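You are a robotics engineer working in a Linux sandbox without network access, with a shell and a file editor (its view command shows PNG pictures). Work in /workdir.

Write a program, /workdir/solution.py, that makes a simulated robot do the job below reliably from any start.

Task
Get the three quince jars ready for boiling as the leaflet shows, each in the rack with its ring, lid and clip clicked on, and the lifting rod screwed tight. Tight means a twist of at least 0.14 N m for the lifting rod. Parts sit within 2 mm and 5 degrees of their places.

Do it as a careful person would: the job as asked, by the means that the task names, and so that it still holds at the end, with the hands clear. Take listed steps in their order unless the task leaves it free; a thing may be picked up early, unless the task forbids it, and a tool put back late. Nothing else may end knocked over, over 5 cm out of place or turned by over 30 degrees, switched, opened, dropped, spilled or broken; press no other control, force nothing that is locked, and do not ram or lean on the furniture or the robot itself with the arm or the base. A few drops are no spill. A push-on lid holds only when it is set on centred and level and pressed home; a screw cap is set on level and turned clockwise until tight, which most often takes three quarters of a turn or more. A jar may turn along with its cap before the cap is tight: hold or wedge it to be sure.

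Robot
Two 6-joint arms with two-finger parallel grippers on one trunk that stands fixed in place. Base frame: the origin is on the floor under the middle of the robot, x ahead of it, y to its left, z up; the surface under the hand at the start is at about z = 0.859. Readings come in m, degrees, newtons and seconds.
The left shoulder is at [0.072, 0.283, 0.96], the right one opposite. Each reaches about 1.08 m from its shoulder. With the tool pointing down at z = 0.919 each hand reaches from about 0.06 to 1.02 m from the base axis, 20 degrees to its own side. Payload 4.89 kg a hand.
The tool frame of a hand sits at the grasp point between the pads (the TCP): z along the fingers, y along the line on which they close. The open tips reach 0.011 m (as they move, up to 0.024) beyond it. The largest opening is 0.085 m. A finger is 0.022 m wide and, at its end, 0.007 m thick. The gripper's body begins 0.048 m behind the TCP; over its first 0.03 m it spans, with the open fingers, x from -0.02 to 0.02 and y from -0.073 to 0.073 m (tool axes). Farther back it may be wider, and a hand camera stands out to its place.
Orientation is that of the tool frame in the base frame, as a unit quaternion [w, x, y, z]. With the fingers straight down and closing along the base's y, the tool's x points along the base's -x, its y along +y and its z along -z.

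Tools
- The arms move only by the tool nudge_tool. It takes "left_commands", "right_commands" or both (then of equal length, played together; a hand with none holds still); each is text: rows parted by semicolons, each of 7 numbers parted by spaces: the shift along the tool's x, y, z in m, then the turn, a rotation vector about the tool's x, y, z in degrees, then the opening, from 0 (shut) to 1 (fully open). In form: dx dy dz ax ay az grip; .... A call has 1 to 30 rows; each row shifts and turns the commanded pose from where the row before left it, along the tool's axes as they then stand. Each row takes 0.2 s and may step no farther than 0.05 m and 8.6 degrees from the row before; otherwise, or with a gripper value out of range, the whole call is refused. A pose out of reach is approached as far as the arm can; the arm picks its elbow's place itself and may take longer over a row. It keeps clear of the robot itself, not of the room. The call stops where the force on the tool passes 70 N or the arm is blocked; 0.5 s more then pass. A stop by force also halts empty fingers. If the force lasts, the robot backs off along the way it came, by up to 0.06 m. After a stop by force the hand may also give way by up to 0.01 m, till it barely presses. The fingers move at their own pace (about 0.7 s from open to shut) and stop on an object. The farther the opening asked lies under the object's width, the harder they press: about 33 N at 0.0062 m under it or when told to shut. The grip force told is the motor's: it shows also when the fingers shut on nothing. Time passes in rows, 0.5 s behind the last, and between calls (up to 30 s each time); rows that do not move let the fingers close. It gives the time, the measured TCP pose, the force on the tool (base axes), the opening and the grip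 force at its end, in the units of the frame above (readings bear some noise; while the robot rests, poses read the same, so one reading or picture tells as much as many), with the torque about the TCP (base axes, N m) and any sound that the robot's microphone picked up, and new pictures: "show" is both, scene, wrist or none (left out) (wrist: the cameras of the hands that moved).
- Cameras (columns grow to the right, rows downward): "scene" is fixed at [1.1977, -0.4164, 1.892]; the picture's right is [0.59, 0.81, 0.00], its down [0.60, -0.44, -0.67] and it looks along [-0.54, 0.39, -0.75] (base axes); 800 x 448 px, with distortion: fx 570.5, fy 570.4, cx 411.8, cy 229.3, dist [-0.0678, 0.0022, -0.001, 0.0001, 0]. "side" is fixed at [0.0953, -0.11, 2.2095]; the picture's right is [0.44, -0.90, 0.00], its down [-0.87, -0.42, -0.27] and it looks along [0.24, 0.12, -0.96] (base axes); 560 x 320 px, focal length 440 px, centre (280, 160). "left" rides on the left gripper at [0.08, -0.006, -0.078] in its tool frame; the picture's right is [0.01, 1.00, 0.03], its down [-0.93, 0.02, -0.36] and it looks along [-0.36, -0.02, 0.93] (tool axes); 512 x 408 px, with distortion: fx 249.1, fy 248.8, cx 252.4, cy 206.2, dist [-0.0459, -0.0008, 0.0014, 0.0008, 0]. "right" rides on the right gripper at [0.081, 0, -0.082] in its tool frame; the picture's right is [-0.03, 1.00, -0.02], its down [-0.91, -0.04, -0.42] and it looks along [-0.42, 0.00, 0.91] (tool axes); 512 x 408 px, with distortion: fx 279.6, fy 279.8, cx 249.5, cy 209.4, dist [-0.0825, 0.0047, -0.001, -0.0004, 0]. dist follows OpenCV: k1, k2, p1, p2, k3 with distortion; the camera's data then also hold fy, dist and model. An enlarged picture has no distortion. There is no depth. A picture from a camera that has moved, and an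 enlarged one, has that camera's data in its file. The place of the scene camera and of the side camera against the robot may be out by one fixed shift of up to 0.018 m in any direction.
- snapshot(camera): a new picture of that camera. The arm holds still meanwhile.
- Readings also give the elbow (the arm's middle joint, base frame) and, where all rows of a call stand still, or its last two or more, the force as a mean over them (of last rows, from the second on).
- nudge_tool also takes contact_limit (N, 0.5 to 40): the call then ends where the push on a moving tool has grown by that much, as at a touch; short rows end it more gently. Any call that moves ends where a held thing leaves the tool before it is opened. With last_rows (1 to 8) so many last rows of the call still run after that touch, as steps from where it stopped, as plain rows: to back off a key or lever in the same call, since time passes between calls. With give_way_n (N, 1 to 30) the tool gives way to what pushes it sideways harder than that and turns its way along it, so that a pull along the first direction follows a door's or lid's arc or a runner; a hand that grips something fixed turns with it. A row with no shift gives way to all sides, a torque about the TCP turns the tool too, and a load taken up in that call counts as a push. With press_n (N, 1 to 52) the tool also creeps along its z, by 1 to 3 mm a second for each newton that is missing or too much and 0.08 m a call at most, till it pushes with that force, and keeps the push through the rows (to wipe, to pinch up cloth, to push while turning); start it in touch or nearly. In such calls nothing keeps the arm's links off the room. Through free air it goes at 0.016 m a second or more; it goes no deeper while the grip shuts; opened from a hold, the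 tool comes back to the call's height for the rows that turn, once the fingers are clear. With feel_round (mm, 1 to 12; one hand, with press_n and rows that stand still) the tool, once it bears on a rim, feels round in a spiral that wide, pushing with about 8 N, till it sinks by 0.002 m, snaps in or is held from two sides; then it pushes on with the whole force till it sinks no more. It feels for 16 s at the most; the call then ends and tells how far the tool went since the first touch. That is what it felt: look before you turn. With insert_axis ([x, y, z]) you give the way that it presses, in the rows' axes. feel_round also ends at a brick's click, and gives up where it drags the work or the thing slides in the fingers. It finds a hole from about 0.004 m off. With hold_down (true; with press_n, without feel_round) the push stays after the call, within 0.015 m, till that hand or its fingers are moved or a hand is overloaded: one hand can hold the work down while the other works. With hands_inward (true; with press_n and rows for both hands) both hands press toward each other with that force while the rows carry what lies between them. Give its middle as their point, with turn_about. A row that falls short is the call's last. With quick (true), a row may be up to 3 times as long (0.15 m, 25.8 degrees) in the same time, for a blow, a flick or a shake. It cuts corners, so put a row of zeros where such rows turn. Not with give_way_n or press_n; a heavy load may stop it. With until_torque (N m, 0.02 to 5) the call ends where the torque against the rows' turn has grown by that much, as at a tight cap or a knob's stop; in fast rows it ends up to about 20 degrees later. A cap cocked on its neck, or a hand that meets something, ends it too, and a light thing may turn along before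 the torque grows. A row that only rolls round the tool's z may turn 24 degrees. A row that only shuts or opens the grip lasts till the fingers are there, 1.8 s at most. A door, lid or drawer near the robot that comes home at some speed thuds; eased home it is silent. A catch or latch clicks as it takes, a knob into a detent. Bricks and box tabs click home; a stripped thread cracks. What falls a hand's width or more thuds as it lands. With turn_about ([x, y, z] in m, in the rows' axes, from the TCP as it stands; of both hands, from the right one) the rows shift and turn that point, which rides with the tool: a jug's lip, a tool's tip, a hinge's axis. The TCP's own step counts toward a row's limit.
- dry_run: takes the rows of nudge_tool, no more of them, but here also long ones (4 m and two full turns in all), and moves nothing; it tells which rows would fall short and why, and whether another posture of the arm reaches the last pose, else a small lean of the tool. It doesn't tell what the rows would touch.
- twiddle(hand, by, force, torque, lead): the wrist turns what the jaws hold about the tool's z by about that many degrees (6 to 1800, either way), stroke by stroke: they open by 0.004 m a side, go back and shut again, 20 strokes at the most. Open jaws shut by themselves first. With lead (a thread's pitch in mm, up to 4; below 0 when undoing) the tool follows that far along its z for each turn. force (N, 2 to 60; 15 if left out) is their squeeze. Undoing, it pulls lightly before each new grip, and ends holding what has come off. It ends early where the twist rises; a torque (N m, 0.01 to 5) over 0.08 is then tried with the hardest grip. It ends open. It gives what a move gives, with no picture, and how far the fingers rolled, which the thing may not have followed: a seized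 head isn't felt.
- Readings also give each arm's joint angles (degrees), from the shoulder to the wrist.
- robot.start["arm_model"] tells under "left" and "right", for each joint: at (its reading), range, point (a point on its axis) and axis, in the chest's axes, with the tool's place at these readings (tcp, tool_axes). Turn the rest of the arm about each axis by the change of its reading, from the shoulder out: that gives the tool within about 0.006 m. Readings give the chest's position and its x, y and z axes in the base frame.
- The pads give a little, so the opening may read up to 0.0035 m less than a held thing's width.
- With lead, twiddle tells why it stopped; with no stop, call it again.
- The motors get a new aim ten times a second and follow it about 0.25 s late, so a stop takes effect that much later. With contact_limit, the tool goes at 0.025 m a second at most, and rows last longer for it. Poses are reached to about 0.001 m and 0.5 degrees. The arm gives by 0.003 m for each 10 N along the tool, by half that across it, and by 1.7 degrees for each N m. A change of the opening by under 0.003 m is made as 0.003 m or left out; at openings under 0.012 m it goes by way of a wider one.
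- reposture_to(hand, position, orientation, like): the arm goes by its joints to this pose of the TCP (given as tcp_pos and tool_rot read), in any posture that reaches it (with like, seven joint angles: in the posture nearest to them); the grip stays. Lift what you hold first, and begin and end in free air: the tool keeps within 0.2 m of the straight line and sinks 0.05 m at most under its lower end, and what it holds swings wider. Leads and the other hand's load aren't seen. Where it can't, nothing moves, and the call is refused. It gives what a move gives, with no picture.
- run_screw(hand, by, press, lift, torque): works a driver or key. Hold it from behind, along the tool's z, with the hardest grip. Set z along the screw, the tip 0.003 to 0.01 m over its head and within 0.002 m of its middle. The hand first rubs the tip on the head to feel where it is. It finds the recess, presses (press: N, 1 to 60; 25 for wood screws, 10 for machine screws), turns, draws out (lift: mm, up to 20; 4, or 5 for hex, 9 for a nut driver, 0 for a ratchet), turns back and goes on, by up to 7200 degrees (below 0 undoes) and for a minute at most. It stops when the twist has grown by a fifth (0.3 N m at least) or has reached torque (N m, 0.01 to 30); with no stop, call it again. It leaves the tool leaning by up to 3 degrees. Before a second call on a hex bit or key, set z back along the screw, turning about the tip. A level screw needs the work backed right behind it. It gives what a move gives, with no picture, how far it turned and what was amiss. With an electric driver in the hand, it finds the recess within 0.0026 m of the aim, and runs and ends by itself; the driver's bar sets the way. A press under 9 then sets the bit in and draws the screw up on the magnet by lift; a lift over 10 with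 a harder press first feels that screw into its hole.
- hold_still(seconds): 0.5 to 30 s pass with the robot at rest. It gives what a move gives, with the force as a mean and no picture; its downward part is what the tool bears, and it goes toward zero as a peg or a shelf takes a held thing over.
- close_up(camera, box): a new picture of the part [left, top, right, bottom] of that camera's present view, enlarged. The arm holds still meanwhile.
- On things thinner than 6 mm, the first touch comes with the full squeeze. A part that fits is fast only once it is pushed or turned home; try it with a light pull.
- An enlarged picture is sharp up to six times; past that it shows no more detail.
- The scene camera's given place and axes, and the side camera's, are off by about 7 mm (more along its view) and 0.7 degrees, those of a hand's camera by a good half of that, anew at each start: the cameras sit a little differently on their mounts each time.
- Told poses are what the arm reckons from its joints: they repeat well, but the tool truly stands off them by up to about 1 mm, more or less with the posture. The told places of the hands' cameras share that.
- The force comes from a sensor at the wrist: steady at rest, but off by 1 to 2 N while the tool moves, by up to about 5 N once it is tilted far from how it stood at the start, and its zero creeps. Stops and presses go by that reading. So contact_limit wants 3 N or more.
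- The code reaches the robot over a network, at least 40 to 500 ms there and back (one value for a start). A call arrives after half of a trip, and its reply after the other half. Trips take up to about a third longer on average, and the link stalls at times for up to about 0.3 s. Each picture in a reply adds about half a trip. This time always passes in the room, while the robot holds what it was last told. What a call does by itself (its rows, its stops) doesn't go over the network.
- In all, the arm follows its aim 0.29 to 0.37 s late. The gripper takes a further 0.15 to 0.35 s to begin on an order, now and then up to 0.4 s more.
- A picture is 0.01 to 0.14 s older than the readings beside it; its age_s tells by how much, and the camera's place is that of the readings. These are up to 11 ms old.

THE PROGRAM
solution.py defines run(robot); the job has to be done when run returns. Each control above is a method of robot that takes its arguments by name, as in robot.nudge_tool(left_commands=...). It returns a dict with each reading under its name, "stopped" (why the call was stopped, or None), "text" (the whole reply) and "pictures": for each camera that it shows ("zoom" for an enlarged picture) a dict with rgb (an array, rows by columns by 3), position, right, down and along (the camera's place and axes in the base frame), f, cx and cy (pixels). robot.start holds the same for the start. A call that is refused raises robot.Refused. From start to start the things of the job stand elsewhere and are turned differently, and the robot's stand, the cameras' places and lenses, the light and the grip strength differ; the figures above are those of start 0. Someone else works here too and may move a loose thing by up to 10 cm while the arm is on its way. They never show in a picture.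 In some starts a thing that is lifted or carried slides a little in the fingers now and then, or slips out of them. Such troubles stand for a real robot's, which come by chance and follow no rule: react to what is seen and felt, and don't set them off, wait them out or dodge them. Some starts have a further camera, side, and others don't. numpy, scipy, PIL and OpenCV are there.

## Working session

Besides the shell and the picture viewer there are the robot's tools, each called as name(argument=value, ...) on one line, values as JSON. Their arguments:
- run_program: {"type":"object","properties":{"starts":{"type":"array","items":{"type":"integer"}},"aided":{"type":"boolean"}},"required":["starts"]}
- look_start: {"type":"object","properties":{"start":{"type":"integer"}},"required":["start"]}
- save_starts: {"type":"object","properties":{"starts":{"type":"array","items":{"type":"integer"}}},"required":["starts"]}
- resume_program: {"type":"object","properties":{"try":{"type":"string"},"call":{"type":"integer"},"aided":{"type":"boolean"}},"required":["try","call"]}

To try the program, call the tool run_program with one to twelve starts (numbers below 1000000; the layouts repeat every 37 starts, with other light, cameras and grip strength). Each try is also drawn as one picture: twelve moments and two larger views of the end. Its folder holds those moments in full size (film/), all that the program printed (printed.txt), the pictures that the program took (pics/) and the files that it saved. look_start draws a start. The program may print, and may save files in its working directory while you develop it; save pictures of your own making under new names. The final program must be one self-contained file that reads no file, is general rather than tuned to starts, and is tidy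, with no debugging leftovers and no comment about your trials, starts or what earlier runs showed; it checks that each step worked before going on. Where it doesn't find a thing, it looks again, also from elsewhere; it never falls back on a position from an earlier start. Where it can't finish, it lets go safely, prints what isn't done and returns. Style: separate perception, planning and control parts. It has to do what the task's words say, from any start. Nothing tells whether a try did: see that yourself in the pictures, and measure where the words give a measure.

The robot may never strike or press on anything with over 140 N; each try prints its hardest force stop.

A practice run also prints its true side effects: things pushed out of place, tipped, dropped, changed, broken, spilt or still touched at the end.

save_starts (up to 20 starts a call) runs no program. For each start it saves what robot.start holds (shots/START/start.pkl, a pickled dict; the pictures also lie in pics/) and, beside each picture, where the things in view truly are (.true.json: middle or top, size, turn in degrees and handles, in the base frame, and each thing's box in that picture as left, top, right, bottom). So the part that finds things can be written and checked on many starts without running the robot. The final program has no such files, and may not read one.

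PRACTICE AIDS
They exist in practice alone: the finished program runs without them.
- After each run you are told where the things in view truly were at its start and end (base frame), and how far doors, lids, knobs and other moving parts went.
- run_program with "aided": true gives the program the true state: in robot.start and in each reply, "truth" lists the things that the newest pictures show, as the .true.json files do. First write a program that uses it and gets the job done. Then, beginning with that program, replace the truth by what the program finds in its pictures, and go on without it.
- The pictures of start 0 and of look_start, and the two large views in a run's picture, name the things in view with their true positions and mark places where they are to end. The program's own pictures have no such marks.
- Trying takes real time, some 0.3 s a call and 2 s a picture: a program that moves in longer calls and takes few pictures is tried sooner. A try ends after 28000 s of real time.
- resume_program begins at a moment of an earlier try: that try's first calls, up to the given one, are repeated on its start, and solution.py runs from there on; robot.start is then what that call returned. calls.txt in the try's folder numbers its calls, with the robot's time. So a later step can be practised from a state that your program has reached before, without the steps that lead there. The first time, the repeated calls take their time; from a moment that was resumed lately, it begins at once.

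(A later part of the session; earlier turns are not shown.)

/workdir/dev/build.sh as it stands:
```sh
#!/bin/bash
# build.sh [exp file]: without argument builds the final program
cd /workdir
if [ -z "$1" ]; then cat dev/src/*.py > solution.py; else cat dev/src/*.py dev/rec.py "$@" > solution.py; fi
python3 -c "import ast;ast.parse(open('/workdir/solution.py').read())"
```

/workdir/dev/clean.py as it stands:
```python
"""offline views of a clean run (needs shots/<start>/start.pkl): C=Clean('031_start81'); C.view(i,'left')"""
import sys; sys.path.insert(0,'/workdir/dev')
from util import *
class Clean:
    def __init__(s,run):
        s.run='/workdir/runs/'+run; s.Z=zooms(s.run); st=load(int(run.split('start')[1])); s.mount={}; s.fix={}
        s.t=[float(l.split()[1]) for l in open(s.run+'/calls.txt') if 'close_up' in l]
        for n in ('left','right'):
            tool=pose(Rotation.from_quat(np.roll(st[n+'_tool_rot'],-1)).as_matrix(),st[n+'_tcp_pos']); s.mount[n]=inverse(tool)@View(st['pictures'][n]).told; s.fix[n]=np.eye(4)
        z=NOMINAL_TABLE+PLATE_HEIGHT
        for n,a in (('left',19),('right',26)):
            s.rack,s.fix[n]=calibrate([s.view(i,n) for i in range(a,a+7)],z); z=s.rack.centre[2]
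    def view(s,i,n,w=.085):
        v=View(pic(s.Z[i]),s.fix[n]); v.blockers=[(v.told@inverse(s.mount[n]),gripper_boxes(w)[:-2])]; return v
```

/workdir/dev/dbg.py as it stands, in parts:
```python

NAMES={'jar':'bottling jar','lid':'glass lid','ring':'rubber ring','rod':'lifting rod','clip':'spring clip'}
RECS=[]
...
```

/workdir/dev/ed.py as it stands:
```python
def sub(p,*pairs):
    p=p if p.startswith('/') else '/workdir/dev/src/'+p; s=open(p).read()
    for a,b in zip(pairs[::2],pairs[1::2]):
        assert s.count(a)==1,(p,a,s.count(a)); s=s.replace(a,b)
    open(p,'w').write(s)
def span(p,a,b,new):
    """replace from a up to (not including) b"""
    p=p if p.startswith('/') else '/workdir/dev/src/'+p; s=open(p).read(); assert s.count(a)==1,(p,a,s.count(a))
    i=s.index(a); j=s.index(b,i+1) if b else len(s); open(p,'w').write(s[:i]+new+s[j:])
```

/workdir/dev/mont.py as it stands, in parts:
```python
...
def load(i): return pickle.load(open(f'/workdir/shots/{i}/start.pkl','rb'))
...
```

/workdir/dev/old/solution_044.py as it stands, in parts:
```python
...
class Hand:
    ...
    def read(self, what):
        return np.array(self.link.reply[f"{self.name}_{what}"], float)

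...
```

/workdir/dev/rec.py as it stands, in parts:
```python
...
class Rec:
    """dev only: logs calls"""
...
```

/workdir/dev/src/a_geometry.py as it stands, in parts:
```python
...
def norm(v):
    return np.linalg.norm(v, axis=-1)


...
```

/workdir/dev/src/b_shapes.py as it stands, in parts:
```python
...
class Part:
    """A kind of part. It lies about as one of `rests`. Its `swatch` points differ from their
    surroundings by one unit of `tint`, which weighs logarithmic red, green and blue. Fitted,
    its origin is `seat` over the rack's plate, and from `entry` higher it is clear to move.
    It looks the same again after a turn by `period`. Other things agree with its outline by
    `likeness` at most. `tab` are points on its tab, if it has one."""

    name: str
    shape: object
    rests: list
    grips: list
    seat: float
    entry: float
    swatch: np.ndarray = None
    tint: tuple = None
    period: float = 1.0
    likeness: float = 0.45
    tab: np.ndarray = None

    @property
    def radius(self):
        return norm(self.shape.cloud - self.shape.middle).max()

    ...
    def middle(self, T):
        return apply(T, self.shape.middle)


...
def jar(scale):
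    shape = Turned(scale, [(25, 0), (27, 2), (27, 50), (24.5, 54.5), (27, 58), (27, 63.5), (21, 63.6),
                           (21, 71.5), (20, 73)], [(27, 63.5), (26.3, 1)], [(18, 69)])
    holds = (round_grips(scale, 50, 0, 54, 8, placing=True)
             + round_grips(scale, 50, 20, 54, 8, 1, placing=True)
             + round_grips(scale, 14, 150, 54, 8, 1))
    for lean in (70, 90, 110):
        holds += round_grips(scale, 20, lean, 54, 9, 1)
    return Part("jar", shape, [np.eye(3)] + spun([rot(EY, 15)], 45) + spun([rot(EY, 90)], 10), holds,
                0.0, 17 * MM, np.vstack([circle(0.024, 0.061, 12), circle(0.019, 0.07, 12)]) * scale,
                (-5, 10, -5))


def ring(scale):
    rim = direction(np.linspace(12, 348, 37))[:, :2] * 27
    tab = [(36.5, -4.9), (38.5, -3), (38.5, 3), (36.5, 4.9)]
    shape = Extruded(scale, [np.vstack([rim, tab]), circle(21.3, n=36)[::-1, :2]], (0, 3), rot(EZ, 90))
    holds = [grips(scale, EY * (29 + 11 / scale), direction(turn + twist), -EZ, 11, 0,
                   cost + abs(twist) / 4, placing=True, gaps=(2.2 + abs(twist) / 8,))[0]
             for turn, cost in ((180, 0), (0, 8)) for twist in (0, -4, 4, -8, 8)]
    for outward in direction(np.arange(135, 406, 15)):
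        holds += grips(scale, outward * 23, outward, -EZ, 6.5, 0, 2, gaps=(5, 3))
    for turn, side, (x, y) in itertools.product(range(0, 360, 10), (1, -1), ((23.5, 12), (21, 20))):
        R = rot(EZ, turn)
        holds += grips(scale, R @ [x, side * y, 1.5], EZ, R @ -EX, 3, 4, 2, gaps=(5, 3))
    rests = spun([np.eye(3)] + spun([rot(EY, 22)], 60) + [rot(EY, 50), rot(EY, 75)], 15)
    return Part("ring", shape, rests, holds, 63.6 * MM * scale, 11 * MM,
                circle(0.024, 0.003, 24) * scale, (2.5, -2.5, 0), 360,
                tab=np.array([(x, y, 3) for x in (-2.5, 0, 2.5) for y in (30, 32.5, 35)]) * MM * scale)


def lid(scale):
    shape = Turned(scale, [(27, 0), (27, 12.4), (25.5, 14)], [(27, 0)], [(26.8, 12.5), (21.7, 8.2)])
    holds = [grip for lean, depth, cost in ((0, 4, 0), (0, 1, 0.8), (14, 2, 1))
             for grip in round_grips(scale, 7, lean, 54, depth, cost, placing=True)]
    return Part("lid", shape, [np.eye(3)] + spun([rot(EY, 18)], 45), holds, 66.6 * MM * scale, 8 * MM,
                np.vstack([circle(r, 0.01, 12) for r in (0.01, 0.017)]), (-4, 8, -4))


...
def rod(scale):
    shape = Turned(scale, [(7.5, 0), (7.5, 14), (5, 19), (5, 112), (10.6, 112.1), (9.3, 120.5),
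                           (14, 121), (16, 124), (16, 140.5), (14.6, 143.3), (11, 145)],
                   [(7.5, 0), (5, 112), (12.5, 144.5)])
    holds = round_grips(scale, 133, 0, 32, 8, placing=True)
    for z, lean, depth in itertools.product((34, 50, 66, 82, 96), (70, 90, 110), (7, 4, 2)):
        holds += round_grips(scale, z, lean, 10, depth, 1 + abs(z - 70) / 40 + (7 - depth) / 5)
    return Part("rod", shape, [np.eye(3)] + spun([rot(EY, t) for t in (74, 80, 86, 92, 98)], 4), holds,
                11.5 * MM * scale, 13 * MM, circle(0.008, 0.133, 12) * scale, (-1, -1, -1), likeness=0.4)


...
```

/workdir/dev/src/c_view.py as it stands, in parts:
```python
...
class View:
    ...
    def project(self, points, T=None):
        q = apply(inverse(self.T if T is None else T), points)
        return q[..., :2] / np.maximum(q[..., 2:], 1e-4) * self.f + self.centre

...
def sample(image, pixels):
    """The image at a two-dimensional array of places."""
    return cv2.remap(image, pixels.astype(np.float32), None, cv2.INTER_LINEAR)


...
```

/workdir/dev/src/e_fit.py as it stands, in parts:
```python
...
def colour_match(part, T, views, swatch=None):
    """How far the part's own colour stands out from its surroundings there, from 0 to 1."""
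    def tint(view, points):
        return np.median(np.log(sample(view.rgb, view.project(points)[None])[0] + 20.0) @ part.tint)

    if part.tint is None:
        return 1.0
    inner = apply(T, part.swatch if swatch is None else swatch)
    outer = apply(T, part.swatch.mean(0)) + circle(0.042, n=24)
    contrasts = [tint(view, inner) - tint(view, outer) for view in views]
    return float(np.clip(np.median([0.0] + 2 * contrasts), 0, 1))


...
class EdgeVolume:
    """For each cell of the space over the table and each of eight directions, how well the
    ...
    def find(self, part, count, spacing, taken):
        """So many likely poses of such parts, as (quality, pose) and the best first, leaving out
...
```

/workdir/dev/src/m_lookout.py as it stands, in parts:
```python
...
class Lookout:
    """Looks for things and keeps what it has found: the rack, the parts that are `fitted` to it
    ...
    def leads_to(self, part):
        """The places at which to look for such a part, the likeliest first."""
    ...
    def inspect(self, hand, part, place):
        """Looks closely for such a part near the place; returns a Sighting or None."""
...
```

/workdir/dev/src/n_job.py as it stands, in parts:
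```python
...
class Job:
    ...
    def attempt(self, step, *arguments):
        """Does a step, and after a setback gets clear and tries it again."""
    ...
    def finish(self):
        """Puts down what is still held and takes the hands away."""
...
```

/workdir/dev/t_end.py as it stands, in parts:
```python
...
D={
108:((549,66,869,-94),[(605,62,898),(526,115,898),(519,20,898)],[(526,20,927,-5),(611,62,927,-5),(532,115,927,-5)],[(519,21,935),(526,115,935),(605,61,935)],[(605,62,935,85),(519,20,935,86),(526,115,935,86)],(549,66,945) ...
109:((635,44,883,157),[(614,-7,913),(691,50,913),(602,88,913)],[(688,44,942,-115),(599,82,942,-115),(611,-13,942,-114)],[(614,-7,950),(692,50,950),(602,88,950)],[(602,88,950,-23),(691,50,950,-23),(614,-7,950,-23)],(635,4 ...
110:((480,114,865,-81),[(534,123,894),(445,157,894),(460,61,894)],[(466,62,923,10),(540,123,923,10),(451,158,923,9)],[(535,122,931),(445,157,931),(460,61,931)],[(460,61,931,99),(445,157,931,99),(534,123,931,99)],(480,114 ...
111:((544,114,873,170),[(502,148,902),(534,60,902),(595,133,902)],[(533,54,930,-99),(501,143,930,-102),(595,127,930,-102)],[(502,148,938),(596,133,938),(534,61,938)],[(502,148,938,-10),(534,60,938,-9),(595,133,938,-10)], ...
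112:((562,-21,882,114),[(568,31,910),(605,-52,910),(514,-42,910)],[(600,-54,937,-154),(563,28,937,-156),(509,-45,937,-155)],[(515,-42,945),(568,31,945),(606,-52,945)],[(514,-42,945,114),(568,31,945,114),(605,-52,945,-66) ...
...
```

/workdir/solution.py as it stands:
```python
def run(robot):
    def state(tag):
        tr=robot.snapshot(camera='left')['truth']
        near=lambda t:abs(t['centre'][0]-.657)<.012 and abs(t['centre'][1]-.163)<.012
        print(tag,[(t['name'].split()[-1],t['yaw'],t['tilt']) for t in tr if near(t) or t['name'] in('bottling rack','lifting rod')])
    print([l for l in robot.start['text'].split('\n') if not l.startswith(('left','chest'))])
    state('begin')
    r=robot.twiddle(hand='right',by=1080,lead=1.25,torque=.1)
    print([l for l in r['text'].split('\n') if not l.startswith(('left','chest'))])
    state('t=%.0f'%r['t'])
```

```bash
cd /workdir && python3 - <<'E'
import sys; sys.path.insert(0,'dev')
from ed import *
sub('e_fit.py','''    """How far the part's own colour stands out from its surroundings there, from 0 to 1."""
    def tint(view, points):
        return np.median(np.log(sample(view.rgb, view.project(points)[None])[0] + 20.0) @ part.tint)

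    if part.tint is None:
''','''    """How far the part's own colour stands out from its surroundings there, from 0 to 1: by the
    mean of its tints or by the weakest of them, whichever tells more on this background."""
    def tint(view, points):
        tints = np.log(sample(view.rgb, view.project(points)[None])[0] + 20.0) @ np.transpose(part.tints)
        return np.median([tints.mean(1), tints.min(1)], axis=1)

    if not part.tints:
''','[tint(view, inner) - tint(view, outer) for view in views]','[max(tint(view, inner) - tint(view, outer)) for view in views]')
sub('b_shapes.py','one unit of `tint`, which weighs logarithmic','one unit of `tints`, which weigh logarithmic','    tint: tuple = None','    tints: list = None',
'                (-5, 10, -5))','                [(-10, 10, 0), (0, 10, -10)], likeness=0.48)','(2.5, -2.5, 0)','[(2.5, -2.5, 0)]','(-4, 8, -4)','[(-4, 8, -4)]','(-1, -1, -1)','[(-1, -1, -1)]')
E
grep -n "\.tint\b" dev/src/*.py; dev/build.sh; awk 'length>110' solution.py
cat > dev/t_jl.py <<'E'
import sys; sys.path.insert(0,'/workdir/dev')
from clean import *
cv2.setNumThreads(1)
for run in [r.split('/')[-1] for r in sorted(glob.glob('/workdir/runs/046_*'))][int(sys.argv[1])::2]:
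    n=int(run.split('start')[1])
    try: C=Clean(run)
    except Exception as e: print(run,'no calib',e); continue
    true={tuple(t['centre']) for f in glob.glob(f'/workdir/shots/{n}/pics/*.true.json') for t in json.load(open(f))['things'] if t['name']=='bottling jar'}
    true=np.array(list(true)); c=C.rack.centre; part=jar(C.rack.scale); old=jar(C.rack.scale); old.tints=[(-5,10,-5)]
    f0=[json.load(open(f[:-4]+'.json'))['f'] for f in C.Z[:90]]
    vols=[]
    for h,sd,ref in(('right',-1,f0[10]),('left',1,f0[0])):
        V=[C.view(i,h) for i in range(33,84) if f0[i]==ref]
        k=c[:2]+np.array([(-.24,-.01),(.3,.55)])*[1,sd]; vols.append(EdgeVolume(V,k.min(0),k.max(0),C.rack.table))
    for name,p in(('old',old),('new',part)):
        L=[]
        for q,T in sorted((e for v in vols for e in v.find(p,30,.025,[])),key=lambda e:-e[0]):
            m=p.middle(T)
            if q>.5 and all(norm(m-o)>.02 for _,o in L): L.append((q,m))
        print(n,name,' '.join(('%.2f'%q if norm(true-m).min()<.02 else '[%.2f @%.2f,%.2f]'%(q,*m[:2])) for q,m in L),flush=True)
E
```

```text
(no output)
```

save_starts(starts=[120,121,122,124,126,128,129,131,132,133])

```text
shots/120: start.pkl, pics/000_scene.true.json, pics/000_right.true.json, pics/000_left.true.json, pics/000_side.true.json
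shots/121: start.pkl, pics/000_scene.true.json, pics/000_right.true.json, pics/000_left.true.json, pics/000_side.true.json
shots/122: start.pkl, pics/000_scene.true.json, pics/000_right.true.json, pics/000_left.true.json, pics/000_side.true.json
shots/124: start.pkl, pics/000_scene.true.json, pics/000_right.true.json, pics/000_left.true.json, pics/000_side.true.json
shots/126: start.pkl, pics/000_scene.true.json, pics/000_right.true.json, pics/000_left.true.json, pics/000_side.true.json
shots/128: start.pkl, pics/000_scene.true.json, pics/000_right.true.json, pics/000_left.true.json, pics/000_side.true.json
shots/129: start.pkl, pics/000_scene.true.json, pics/000_right.true.json, pics/000_left.true.json, pics/000_side.true.json
shots/131: start.pkl, pics/000_scene.true.json, pics/000_right.true.json, pics/000_left.true.json, pics/000_side.true.json
shots/132: start.pkl, pics/000_scene.true.json, pics/000_right.true.json, pics/000_left.true.json, pics/000_side.true.json
shots/133: start.pkl, pics/000_scene.true.json, pics/000_right.true.json, pics/000_left.true.json, pics/000_side.true.json
```

```bash
cd /workdir && (timeout 560 python3 dev/t_jl.py 0 > /tmp/a0 2>&1 & timeout 560 python3 dev/t_jl.py 1 > /tmp/a1 2>&1; wait); cat /tmp/a0 /tmp/a1
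```

```text
120 old 1.53 1.38 1.36
120 new 1.53 1.40 1.36
122 old 1.47 1.43 1.05
122 new 1.47 1.43 1.05 [0.69 @0.83,0.48]
125 old 1.49 0.72 0.57
125 new 1.49 1.08 0.88 [0.61 @0.65,0.63]
127 old 1.55 1.49 1.39
127 new 1.55 1.49 1.39 [0.66 @0.84,0.59]
129 old 1.51 1.49 0.90 [0.53 @0.35,-0.43] [0.50 @0.35,-0.45]
129 new 1.51 1.49 0.90 [0.63 @0.70,0.56] [0.53 @0.35,-0.43] [0.50 @0.35,-0.45]
132 old 1.54 1.40 0.92 [0.58 @0.75,0.64]
132 new 1.54 1.40 0.92 [0.58 @0.75,0.64]
121 old 1.48 1.48 1.44
121 new 1.48 1.48 1.44 [0.55 @0.75,0.54]
124 old 1.50 1.45 0.99
124 new 1.50 1.45 0.99 [0.70 @0.80,0.42]
126 old 1.64 1.59 1.56
126 new 1.64 1.59 1.56
128 old 1.46 1.39 1.33
128 new 1.46 1.39 1.33 [0.76 @0.68,0.62]
131 old 1.50 1.47 1.46 [0.61 @0.92,0.55] [0.55 @0.91,0.47]
131 new 1.50 1.47 1.46 [0.61 @0.92,0.55] [0.55 @0.91,0.47]
133 old 1.54 1.45 1.45
133 new 1.54 1.45 1.45
```

```bash
cd /workdir && cat > dev/e_false.py <<'E'


def run(robot):
    cv2.setNumThreads(1)
    job=Job(Rec(robot)); L=job.lookout
    job.attempt(L.scan_room)
    for h in job.hands: job.attempt(L.calibrate,h)
    job.attempt(L.survey); part=jar(L.rack.scale); old=Lookout.convincing
    def conv(s,part,score,T,views):
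        r=old(s,part,score,T,views); print(np.round(part.middle(T),2),'%.2f col %.2f'%(score,colour_match(part,T,views)),r); return r
    Lookout.convincing=conv
    for place in L.leads_to(part)[2:]:
        L.inspect(min(job.hands,key=lambda h:norm(h.arm.base-place)),part,place)
    job.finish()
E
dev/build.sh dev/e_false.py
```

```text
(no output)
```

run_program(starts=[125,128,124,122], aided=true)

```text
start 125: the program ran to its end; ended at 289 s after 191 calls; force stops 0; side effects: none; picture: runs/053_start125/film.png
truly, at the start (base frame, m): bottling rack middle [0.469, 0.106, 0.873], turned 104.0 degrees; bottling jar middle [0.453, 0.376, 0.905], turned -173.0 degrees; rubber ring middle [0.575, -0.056, 0.88], turned -3.0 degrees; glass lid middle [0.384, -0.03, 0.877], turned 157.0 degrees; bottling jar middle [0.535, 0.589, 0.884], turned 175.0 degrees; rubber ring middle [0.566, -0.148, 0.88], turned -24.0 degrees; glass lid middle [0.432, -0.131, 0.877], turned 24.0 degrees; bottling jar middle [0.731, 0.345, 0.884], turned 90.0 degrees; rubber ring middle [0.562, -0.242, 0.88], turned 172.0 degrees; glass lid middle [0.441, -0.205, 0.877], turned 122.0 degrees; spring clip middle [0.627, 0.402, 0.875], turned 75.0 degrees; spring clip middle [0.611, 0.517, 0.875], turned -139.0 degrees; spring clip middle [0.532, 0.396, 0.875], turned -79.0 degrees; lifting rod middle [0.469, 0.5, 0.882], turned -7.0 degrees; hazelnut cup middle [0.68, -0.361, 0.896], turned -121.0 degrees; bottling rack right board middle [0.505, -0.144, 0.868], turned -94.0 degrees
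truly, at the end (base frame, m): bottling rack middle [0.469, 0.106, 0.873], turned 104.0 degrees; bottling jar middle [0.453, 0.376, 0.905], turned -173.0 degrees; rubber ring middle [0.575, -0.056, 0.88], turned -3.0 degrees; glass lid middle [0.384, -0.03, 0.877], turned 157.0 degrees; bottling jar middle [0.535, 0.589, 0.884], turned 175.0 degrees; rubber ring middle [0.566, -0.148, 0.88], turned -24.0 degrees; glass lid middle [0.432, -0.131, 0.877], turned 24.0 degrees; bottling jar middle [0.731, 0.345, 0.884], turned 90.0 degrees; rubber ring middle [0.562, -0.242, 0.88], turned 172.0 degrees; glass lid middle [0.441, -0.205, 0.877], turned 122.0 degrees; spring clip middle [0.627, 0.402, 0.875], turned 75.0 degrees; spring clip middle [0.611, 0.517, 0.875], turned -139.0 degrees; spring clip middle [0.532, 0.396, 0.875], turned -79.0 degrees; lifting rod middle [0.469, 0.5, 0.882], turned -7.0 degrees; bottling rack left board middle [0.528, 0.4, 0.878], turned -96.0 degrees; hazelnut cup middle [0.68, -0.361, 0.896], turned -121.0 degrees
[0.73 0.34 0.88] 0.60 col 1.00 True
[0.73 0.63 0.98] 0.24 col 0.38 False

start 128: the program ran to its end; ended at 276 s after 195 calls; force stops 0; side effects: none; picture: runs/053_start128/film.png
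truly, at the start (base frame, m): bottling rack middle [0.541, 0.144, 0.868], turned -71.0 degrees; bottling jar middle [0.445, 0.324, 0.901], turned 139.0 degrees; rubber ring middle [0.644, -0.014, 0.875], turned -165.0 degrees; glass lid middle [0.552, -0.005, 0.872], turned -115.0 degrees; bottling jar middle [0.49, 0.485, 0.901], turned -41.0 degrees; rubber ring middle [0.658, -0.101, 0.875], turned 2.0 degrees; glass lid middle [0.565, -0.117, 0.872], turned 30.0 degrees; bottling jar middle [0.625, 0.523, 0.901], turned 103.0 degrees; rubber ring middle [0.665, -0.191, 0.875], turned 1.0 degrees; glass lid middle [0.452, -0.207, 0.872], turned 86.0 degrees; spring clip middle [0.657, 0.272, 0.859], turned -25.0 degrees; spring clip middle [0.505, 0.285, 0.871], turned -62.0 degrees; spring clip middle [0.413, 0.473, 0.871], turned -34.0 degrees; lifting rod middle [0.518, 0.424, 0.878], turned 165.0 degrees; bottling rack right board middle [0.589, -0.11, 0.863], turned -82.0 degrees; bottling rack left board middle [0.541, 0.421, 0.874], turned -71.0 degrees
truly, at the end (base frame, m): bottling rack middle [0.541, 0.144, 0.868], turned -71.0 degrees; bottling jar middle [0.445, 0.324, 0.901], turned 139.0 degrees; rubber ring middle [0.644, -0.014, 0.875], turned -165.0 degrees; glass lid middle [0.552, -0.005, 0.872], turned -115.0 degrees; bottling jar middle [0.49, 0.485, 0.901], turned -41.0 degrees; rubber ring middle [0.658, -0.101, 0.875], turned 2.0 degrees; glass lid middle [0.565, -0.117, 0.872], turned 30.0 degrees; bottling jar middle [0.625, 0.523, 0.901], turned 103.0 degrees; rubber ring middle [0.665, -0.191, 0.875], turned 1.0 degrees; glass lid middle [0.452, -0.207, 0.872], turned 86.0 degrees; spring clip middle [0.657, 0.272, 0.859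], turned -25.0 degrees; spring clip middle [0.505, 0.285, 0.871], turned -62.0 degrees; spring clip middle [0.413, 0.473, 0.871], turned -34.0 degrees; lifting rod middle [0.518, 0.424, 0.878], turned 165.0 degrees; bottling rack left board middle [0.541, 0.421, 0.874], turned -71.0 degrees
truly, parts that move: fondue fork drawer slides from 0 (shut) to 361 (open) mm: 0 at the start, 0 to 0 on the way, 0 at the end
[0.49 0.48 0.9 ] 0.81 col 0.94 True
[0.69 0.62 0.92] 0.28 col 0.71 False
[0.63 0.52 0.9 ] 0.80 col 1.00 True

start 124: the program ran to its end; ended at 277 s after 196 calls; force stops 0; side effects: none; picture: runs/053_start124/film.png
truly, at the start (base frame, m): bottling rack middle [0.595, -0.038, 0.868], turned -18.0 degrees; bottling jar middle [0.563, 0.256, 0.899], turned 125.0 degrees; rubber ring middle [0.683, -0.243, 0.876], turned 179.0 degrees; glass lid middle [0.463, -0.321, 0.873], turned -179.0 degrees; bottling jar middle [0.61, 0.422, 0.879], turned 170.0 degrees; rubber ring middle [0.674, -0.331, 0.876], turned 173.0 degrees; glass lid middle [0.528, -0.323, 0.873], turned 36.0 degrees; bottling jar middle [0.702, 0.248, 0.899], turned 48.0 degrees; rubber ring middle [0.668, -0.43, 0.876], turned 162.0 degrees; glass lid middle [0.53, -0.41, 0.873], turned 77.0 degrees; spring clip middle [0.788, 0.315, 0.866], turned 43.0 degrees; spring clip middle [0.487, 0.235, 0.871], turned 65.0 degrees; spring clip middle [0.681, 0.33, 0.871], turned 99.0 degrees; lifting rod middle [0.572, 0.144, 0.874], turned 25.0 degrees; bottling rack right board middle [0.609, -0.328, 0.865], turned -94.0 degrees; bottling rack left board middle [0.622, 0.237, 0.874], turned -96.0 degrees
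truly, at the end (base frame, m): bottling rack middle [0.595, -0.038, 0.868], turned -18.0 degrees; bottling jar middle [0.563, 0.256, 0.899], turned 125.0 degrees; rubber ring middle [0.683, -0.243, 0.876], turned 179.0 degrees; glass lid middle [0.463, -0.321, 0.873], turned -179.0 degrees; bottling jar middle [0.61, 0.422, 0.879], turned 170.0 degrees; rubber ring middle [0.674, -0.331, 0.876], turned 173.0 degrees; glass lid middle [0.528, -0.323, 0.873], turned 36.0 degrees; bottling jar middle [0.702, 0.248, 0.899], turned 48.0 degrees; rubber ring middle [0.668, -0.43, 0.876], turned 162.0 degrees; glass lid middle [0.53, -0.41, 0.873], turned 77.0 degrees; spring clip middle [0.788, 0.315, 0.866], turned 43.0 degrees; spring clip middle [0.487, 0.235, 0.871], turned 65.0 degrees; spring clip middle [0.681, 0.33, 0.871], turned 99.0 degrees; lifting rod middle [0.572, 0.144, 0.874], turned 25.0 degrees; bottling rack right board middle [0.609, -0.328, 0.865], turned -94.0 degrees; raclette cheese slice middle [0.533, 0.654, 0.862]
[0.61 0.42 0.88] 0.70 col 1.00 True
[0.8  0.42 0.92] 0.28 col 1.00 False
[0.88 0.39 0.9 ] 0.28 col 0.56 False

start 122: the program ran to its end; ended at 243 s after 191 calls; force stops 0; side effects: none; picture: runs/053_start122/film.png
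truly, at the start (base frame, m): bottling rack middle [0.729, -0.001, 0.866], turned -87.0 degrees; bottling jar middle [0.633, 0.363, 0.899], turned -43.0 degrees; rubber ring middle [0.759, -0.17, 0.872], turned 13.0 degrees; glass lid middle [0.646, -0.151, 0.87], turned -13.0 degrees; bottling jar middle [0.728, 0.404, 0.899], turned 14.0 degrees; rubber ring middle [0.76, -0.262, 0.872], turned 165.0 degrees; glass lid middle [0.627, -0.299, 0.87], turned -65.0 degrees; bottling jar middle [0.791, 0.09, 0.882], turned 8.0 degrees; rubber ring middle [0.75, -0.359, 0.872], turned 180.0 degrees; glass lid middle [0.604, -0.375, 0.87], turned -94.0 degrees; spring clip middle [0.735, 0.284, 0.869], turned 66.0 degrees; spring clip middle [0.843, 0.372, 0.869], turned 84.0 degrees; spring clip middle [0.85, 0.148, 0.869], turned -69.0 degrees; lifting rod middle [0.643, 0.175, 0.869], turned -92.0 degrees; bottling rack left board middle [0.723, 0.277, 0.872], turned -101.0 degrees; bottling rack right board middle [0.688, -0.258, 0.861], turned -93.0 degrees
truly, at the end (base frame, m): bottling rack middle [0.729, -0.001, 0.866], turned -87.0 degrees; bottling jar middle [0.633, 0.363, 0.899], turned -43.0 degrees; rubber ring middle [0.759, -0.17, 0.872], turned 13.0 degrees; glass lid middle [0.646, -0.151, 0.87], turned -13.0 degrees; bottling jar middle [0.728, 0.404, 0.899], turned 14.0 degrees; rubber ring middle [0.76, -0.262, 0.872], turned 165.0 degrees; glass lid middle [0.627, -0.299, 0.87], turned -65.0 degrees; bottling jar middle [0.791, 0.09, 0.882], turned 8.0 degrees; rubber ring middle [0.75, -0.359, 0.872], turned 180.0 degrees; glass lid middle [0.604, -0.375, 0.87], turned -94.0 degrees; spring clip middle [0.735, 0.284, 0.869], turned 66.0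 degrees; spring clip middle [0.843, 0.372, 0.869], turned 84.0 degrees; spring clip middle [0.85, 0.148, 0.869], turned -69.0 degrees; lifting rod middle [0.643, 0.175, 0.869], turned -92.0 degrees
[0.79 0.09 0.88] 0.68 col 1.00 True
[0.82 0.48 0.92] 0.30 col 0.80 False
```

```bash
cd /workdir && dev/build.sh && cp -r dev/src dev/old/src054 && cp solution.py dev/old/solution_054.py && diff dev/old/solution_044.py solution.py
python3 - <<'E'
import json,glob,numpy as np,re
src=open('/workdir/dev/t_end.py').read().split("d=lambda")[0]; exec(src)
d=lambda a:np.stack([np.cos(np.radians(a)),np.sin(np.radians(a))],-1)
for n in(114,115):
    T=[t for f in glob.glob(f'/workdir/shots/{n}/pics/*.true.json') for t in json.load(open(f))['things']]
    s=[t['size'][0] for t in T if t['name']=='bottling rack'][0]/.184
    r,J,R,L,C,rod=map(np.array,D[n]); S=r[:2]+55.8*s*d(r[3]+np.array([90,210,330]))
    off=lambda P:np.linalg.norm(P[:,None,:2]-S,axis=2).min(0).round(1)
    print(n,round(s,3),off(J),off(R[:,:2]-6*s*d(R[:,3])),off(L),off(C))
E
```

```text
269c269
<     surroundings by one unit of `tint`, which weighs logarithmic red, green and blue. Fitted,
---
>     surroundings by one unit of `tints`, which weigh logarithmic red, green and blue. Fitted,
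281c281
<     tint: tuple = None
---
>     tints: list = None
327c327
<                 (-5, 10, -5))
---
>                 [(-10, 10, 0), (0, 10, -10)], likeness=0.48)
344c344
<                 circle(0.024, 0.003, 24) * scale, (2.5, -2.5, 0), 360,
---
>                 circle(0.024, 0.003, 24) * scale, [(2.5, -2.5, 0)], 360,
353c353
<                 np.vstack([circle(r, 0.01, 12) for r in (0.01, 0.017)]), (-4, 8, -4))
---
>                 np.vstack([circle(r, 0.01, 12) for r in (0.01, 0.017)]), [(-4, 8, -4)])
392c392
<                 11.5 * MM * scale, 13 * MM, circle(0.008, 0.133, 12) * scale, (-1, -1, -1), likeness=0.4)
---
>                 11.5 * MM * scale, 13 * MM, circle(0.008, 0.133, 12) * scale, [(-1, -1, -1)], likeness=0.4)
810c810,811
<     """How far the part's own colour stands out from its surroundings there, from 0 to 1."""
---
>     """How far the part's own colour stands out from its surroundings there, from 0 to 1: by the
>     mean of its tints or by the weakest of them, whichever tells more on this background."""
812c813,814
<         return np.median(np.log(sample(view.rgb, view.project(points)[None])[0] + 20.0) @ part.tint)
---
>         tints = np.log(sample(view.rgb, view.project(points)[None])[0] + 20.0) @ np.transpose(part.tints)
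>         return np.median([tints.mean(1), tints.min(1)], axis=1)
814c816
<     if part.tint is None:
---
>     if not part.tints:
818c820
<     contrasts = [tint(view, inner) - tint(view, outer) for view in views]
---
>     contrasts = [max(tint(view, inner) - tint(view, outer)) for view in views]
114 0.989 [1.6 1.2 0.8] [1.2 0.5 0.4] [0.8 0.8 1.7] [1.6 1.2 0.8]
115 0.94 [0.4 1.1 0.8] [0.2 1.6 0.8] [0.4 1.1 0.8] [0.4 1.1 0.8]
```

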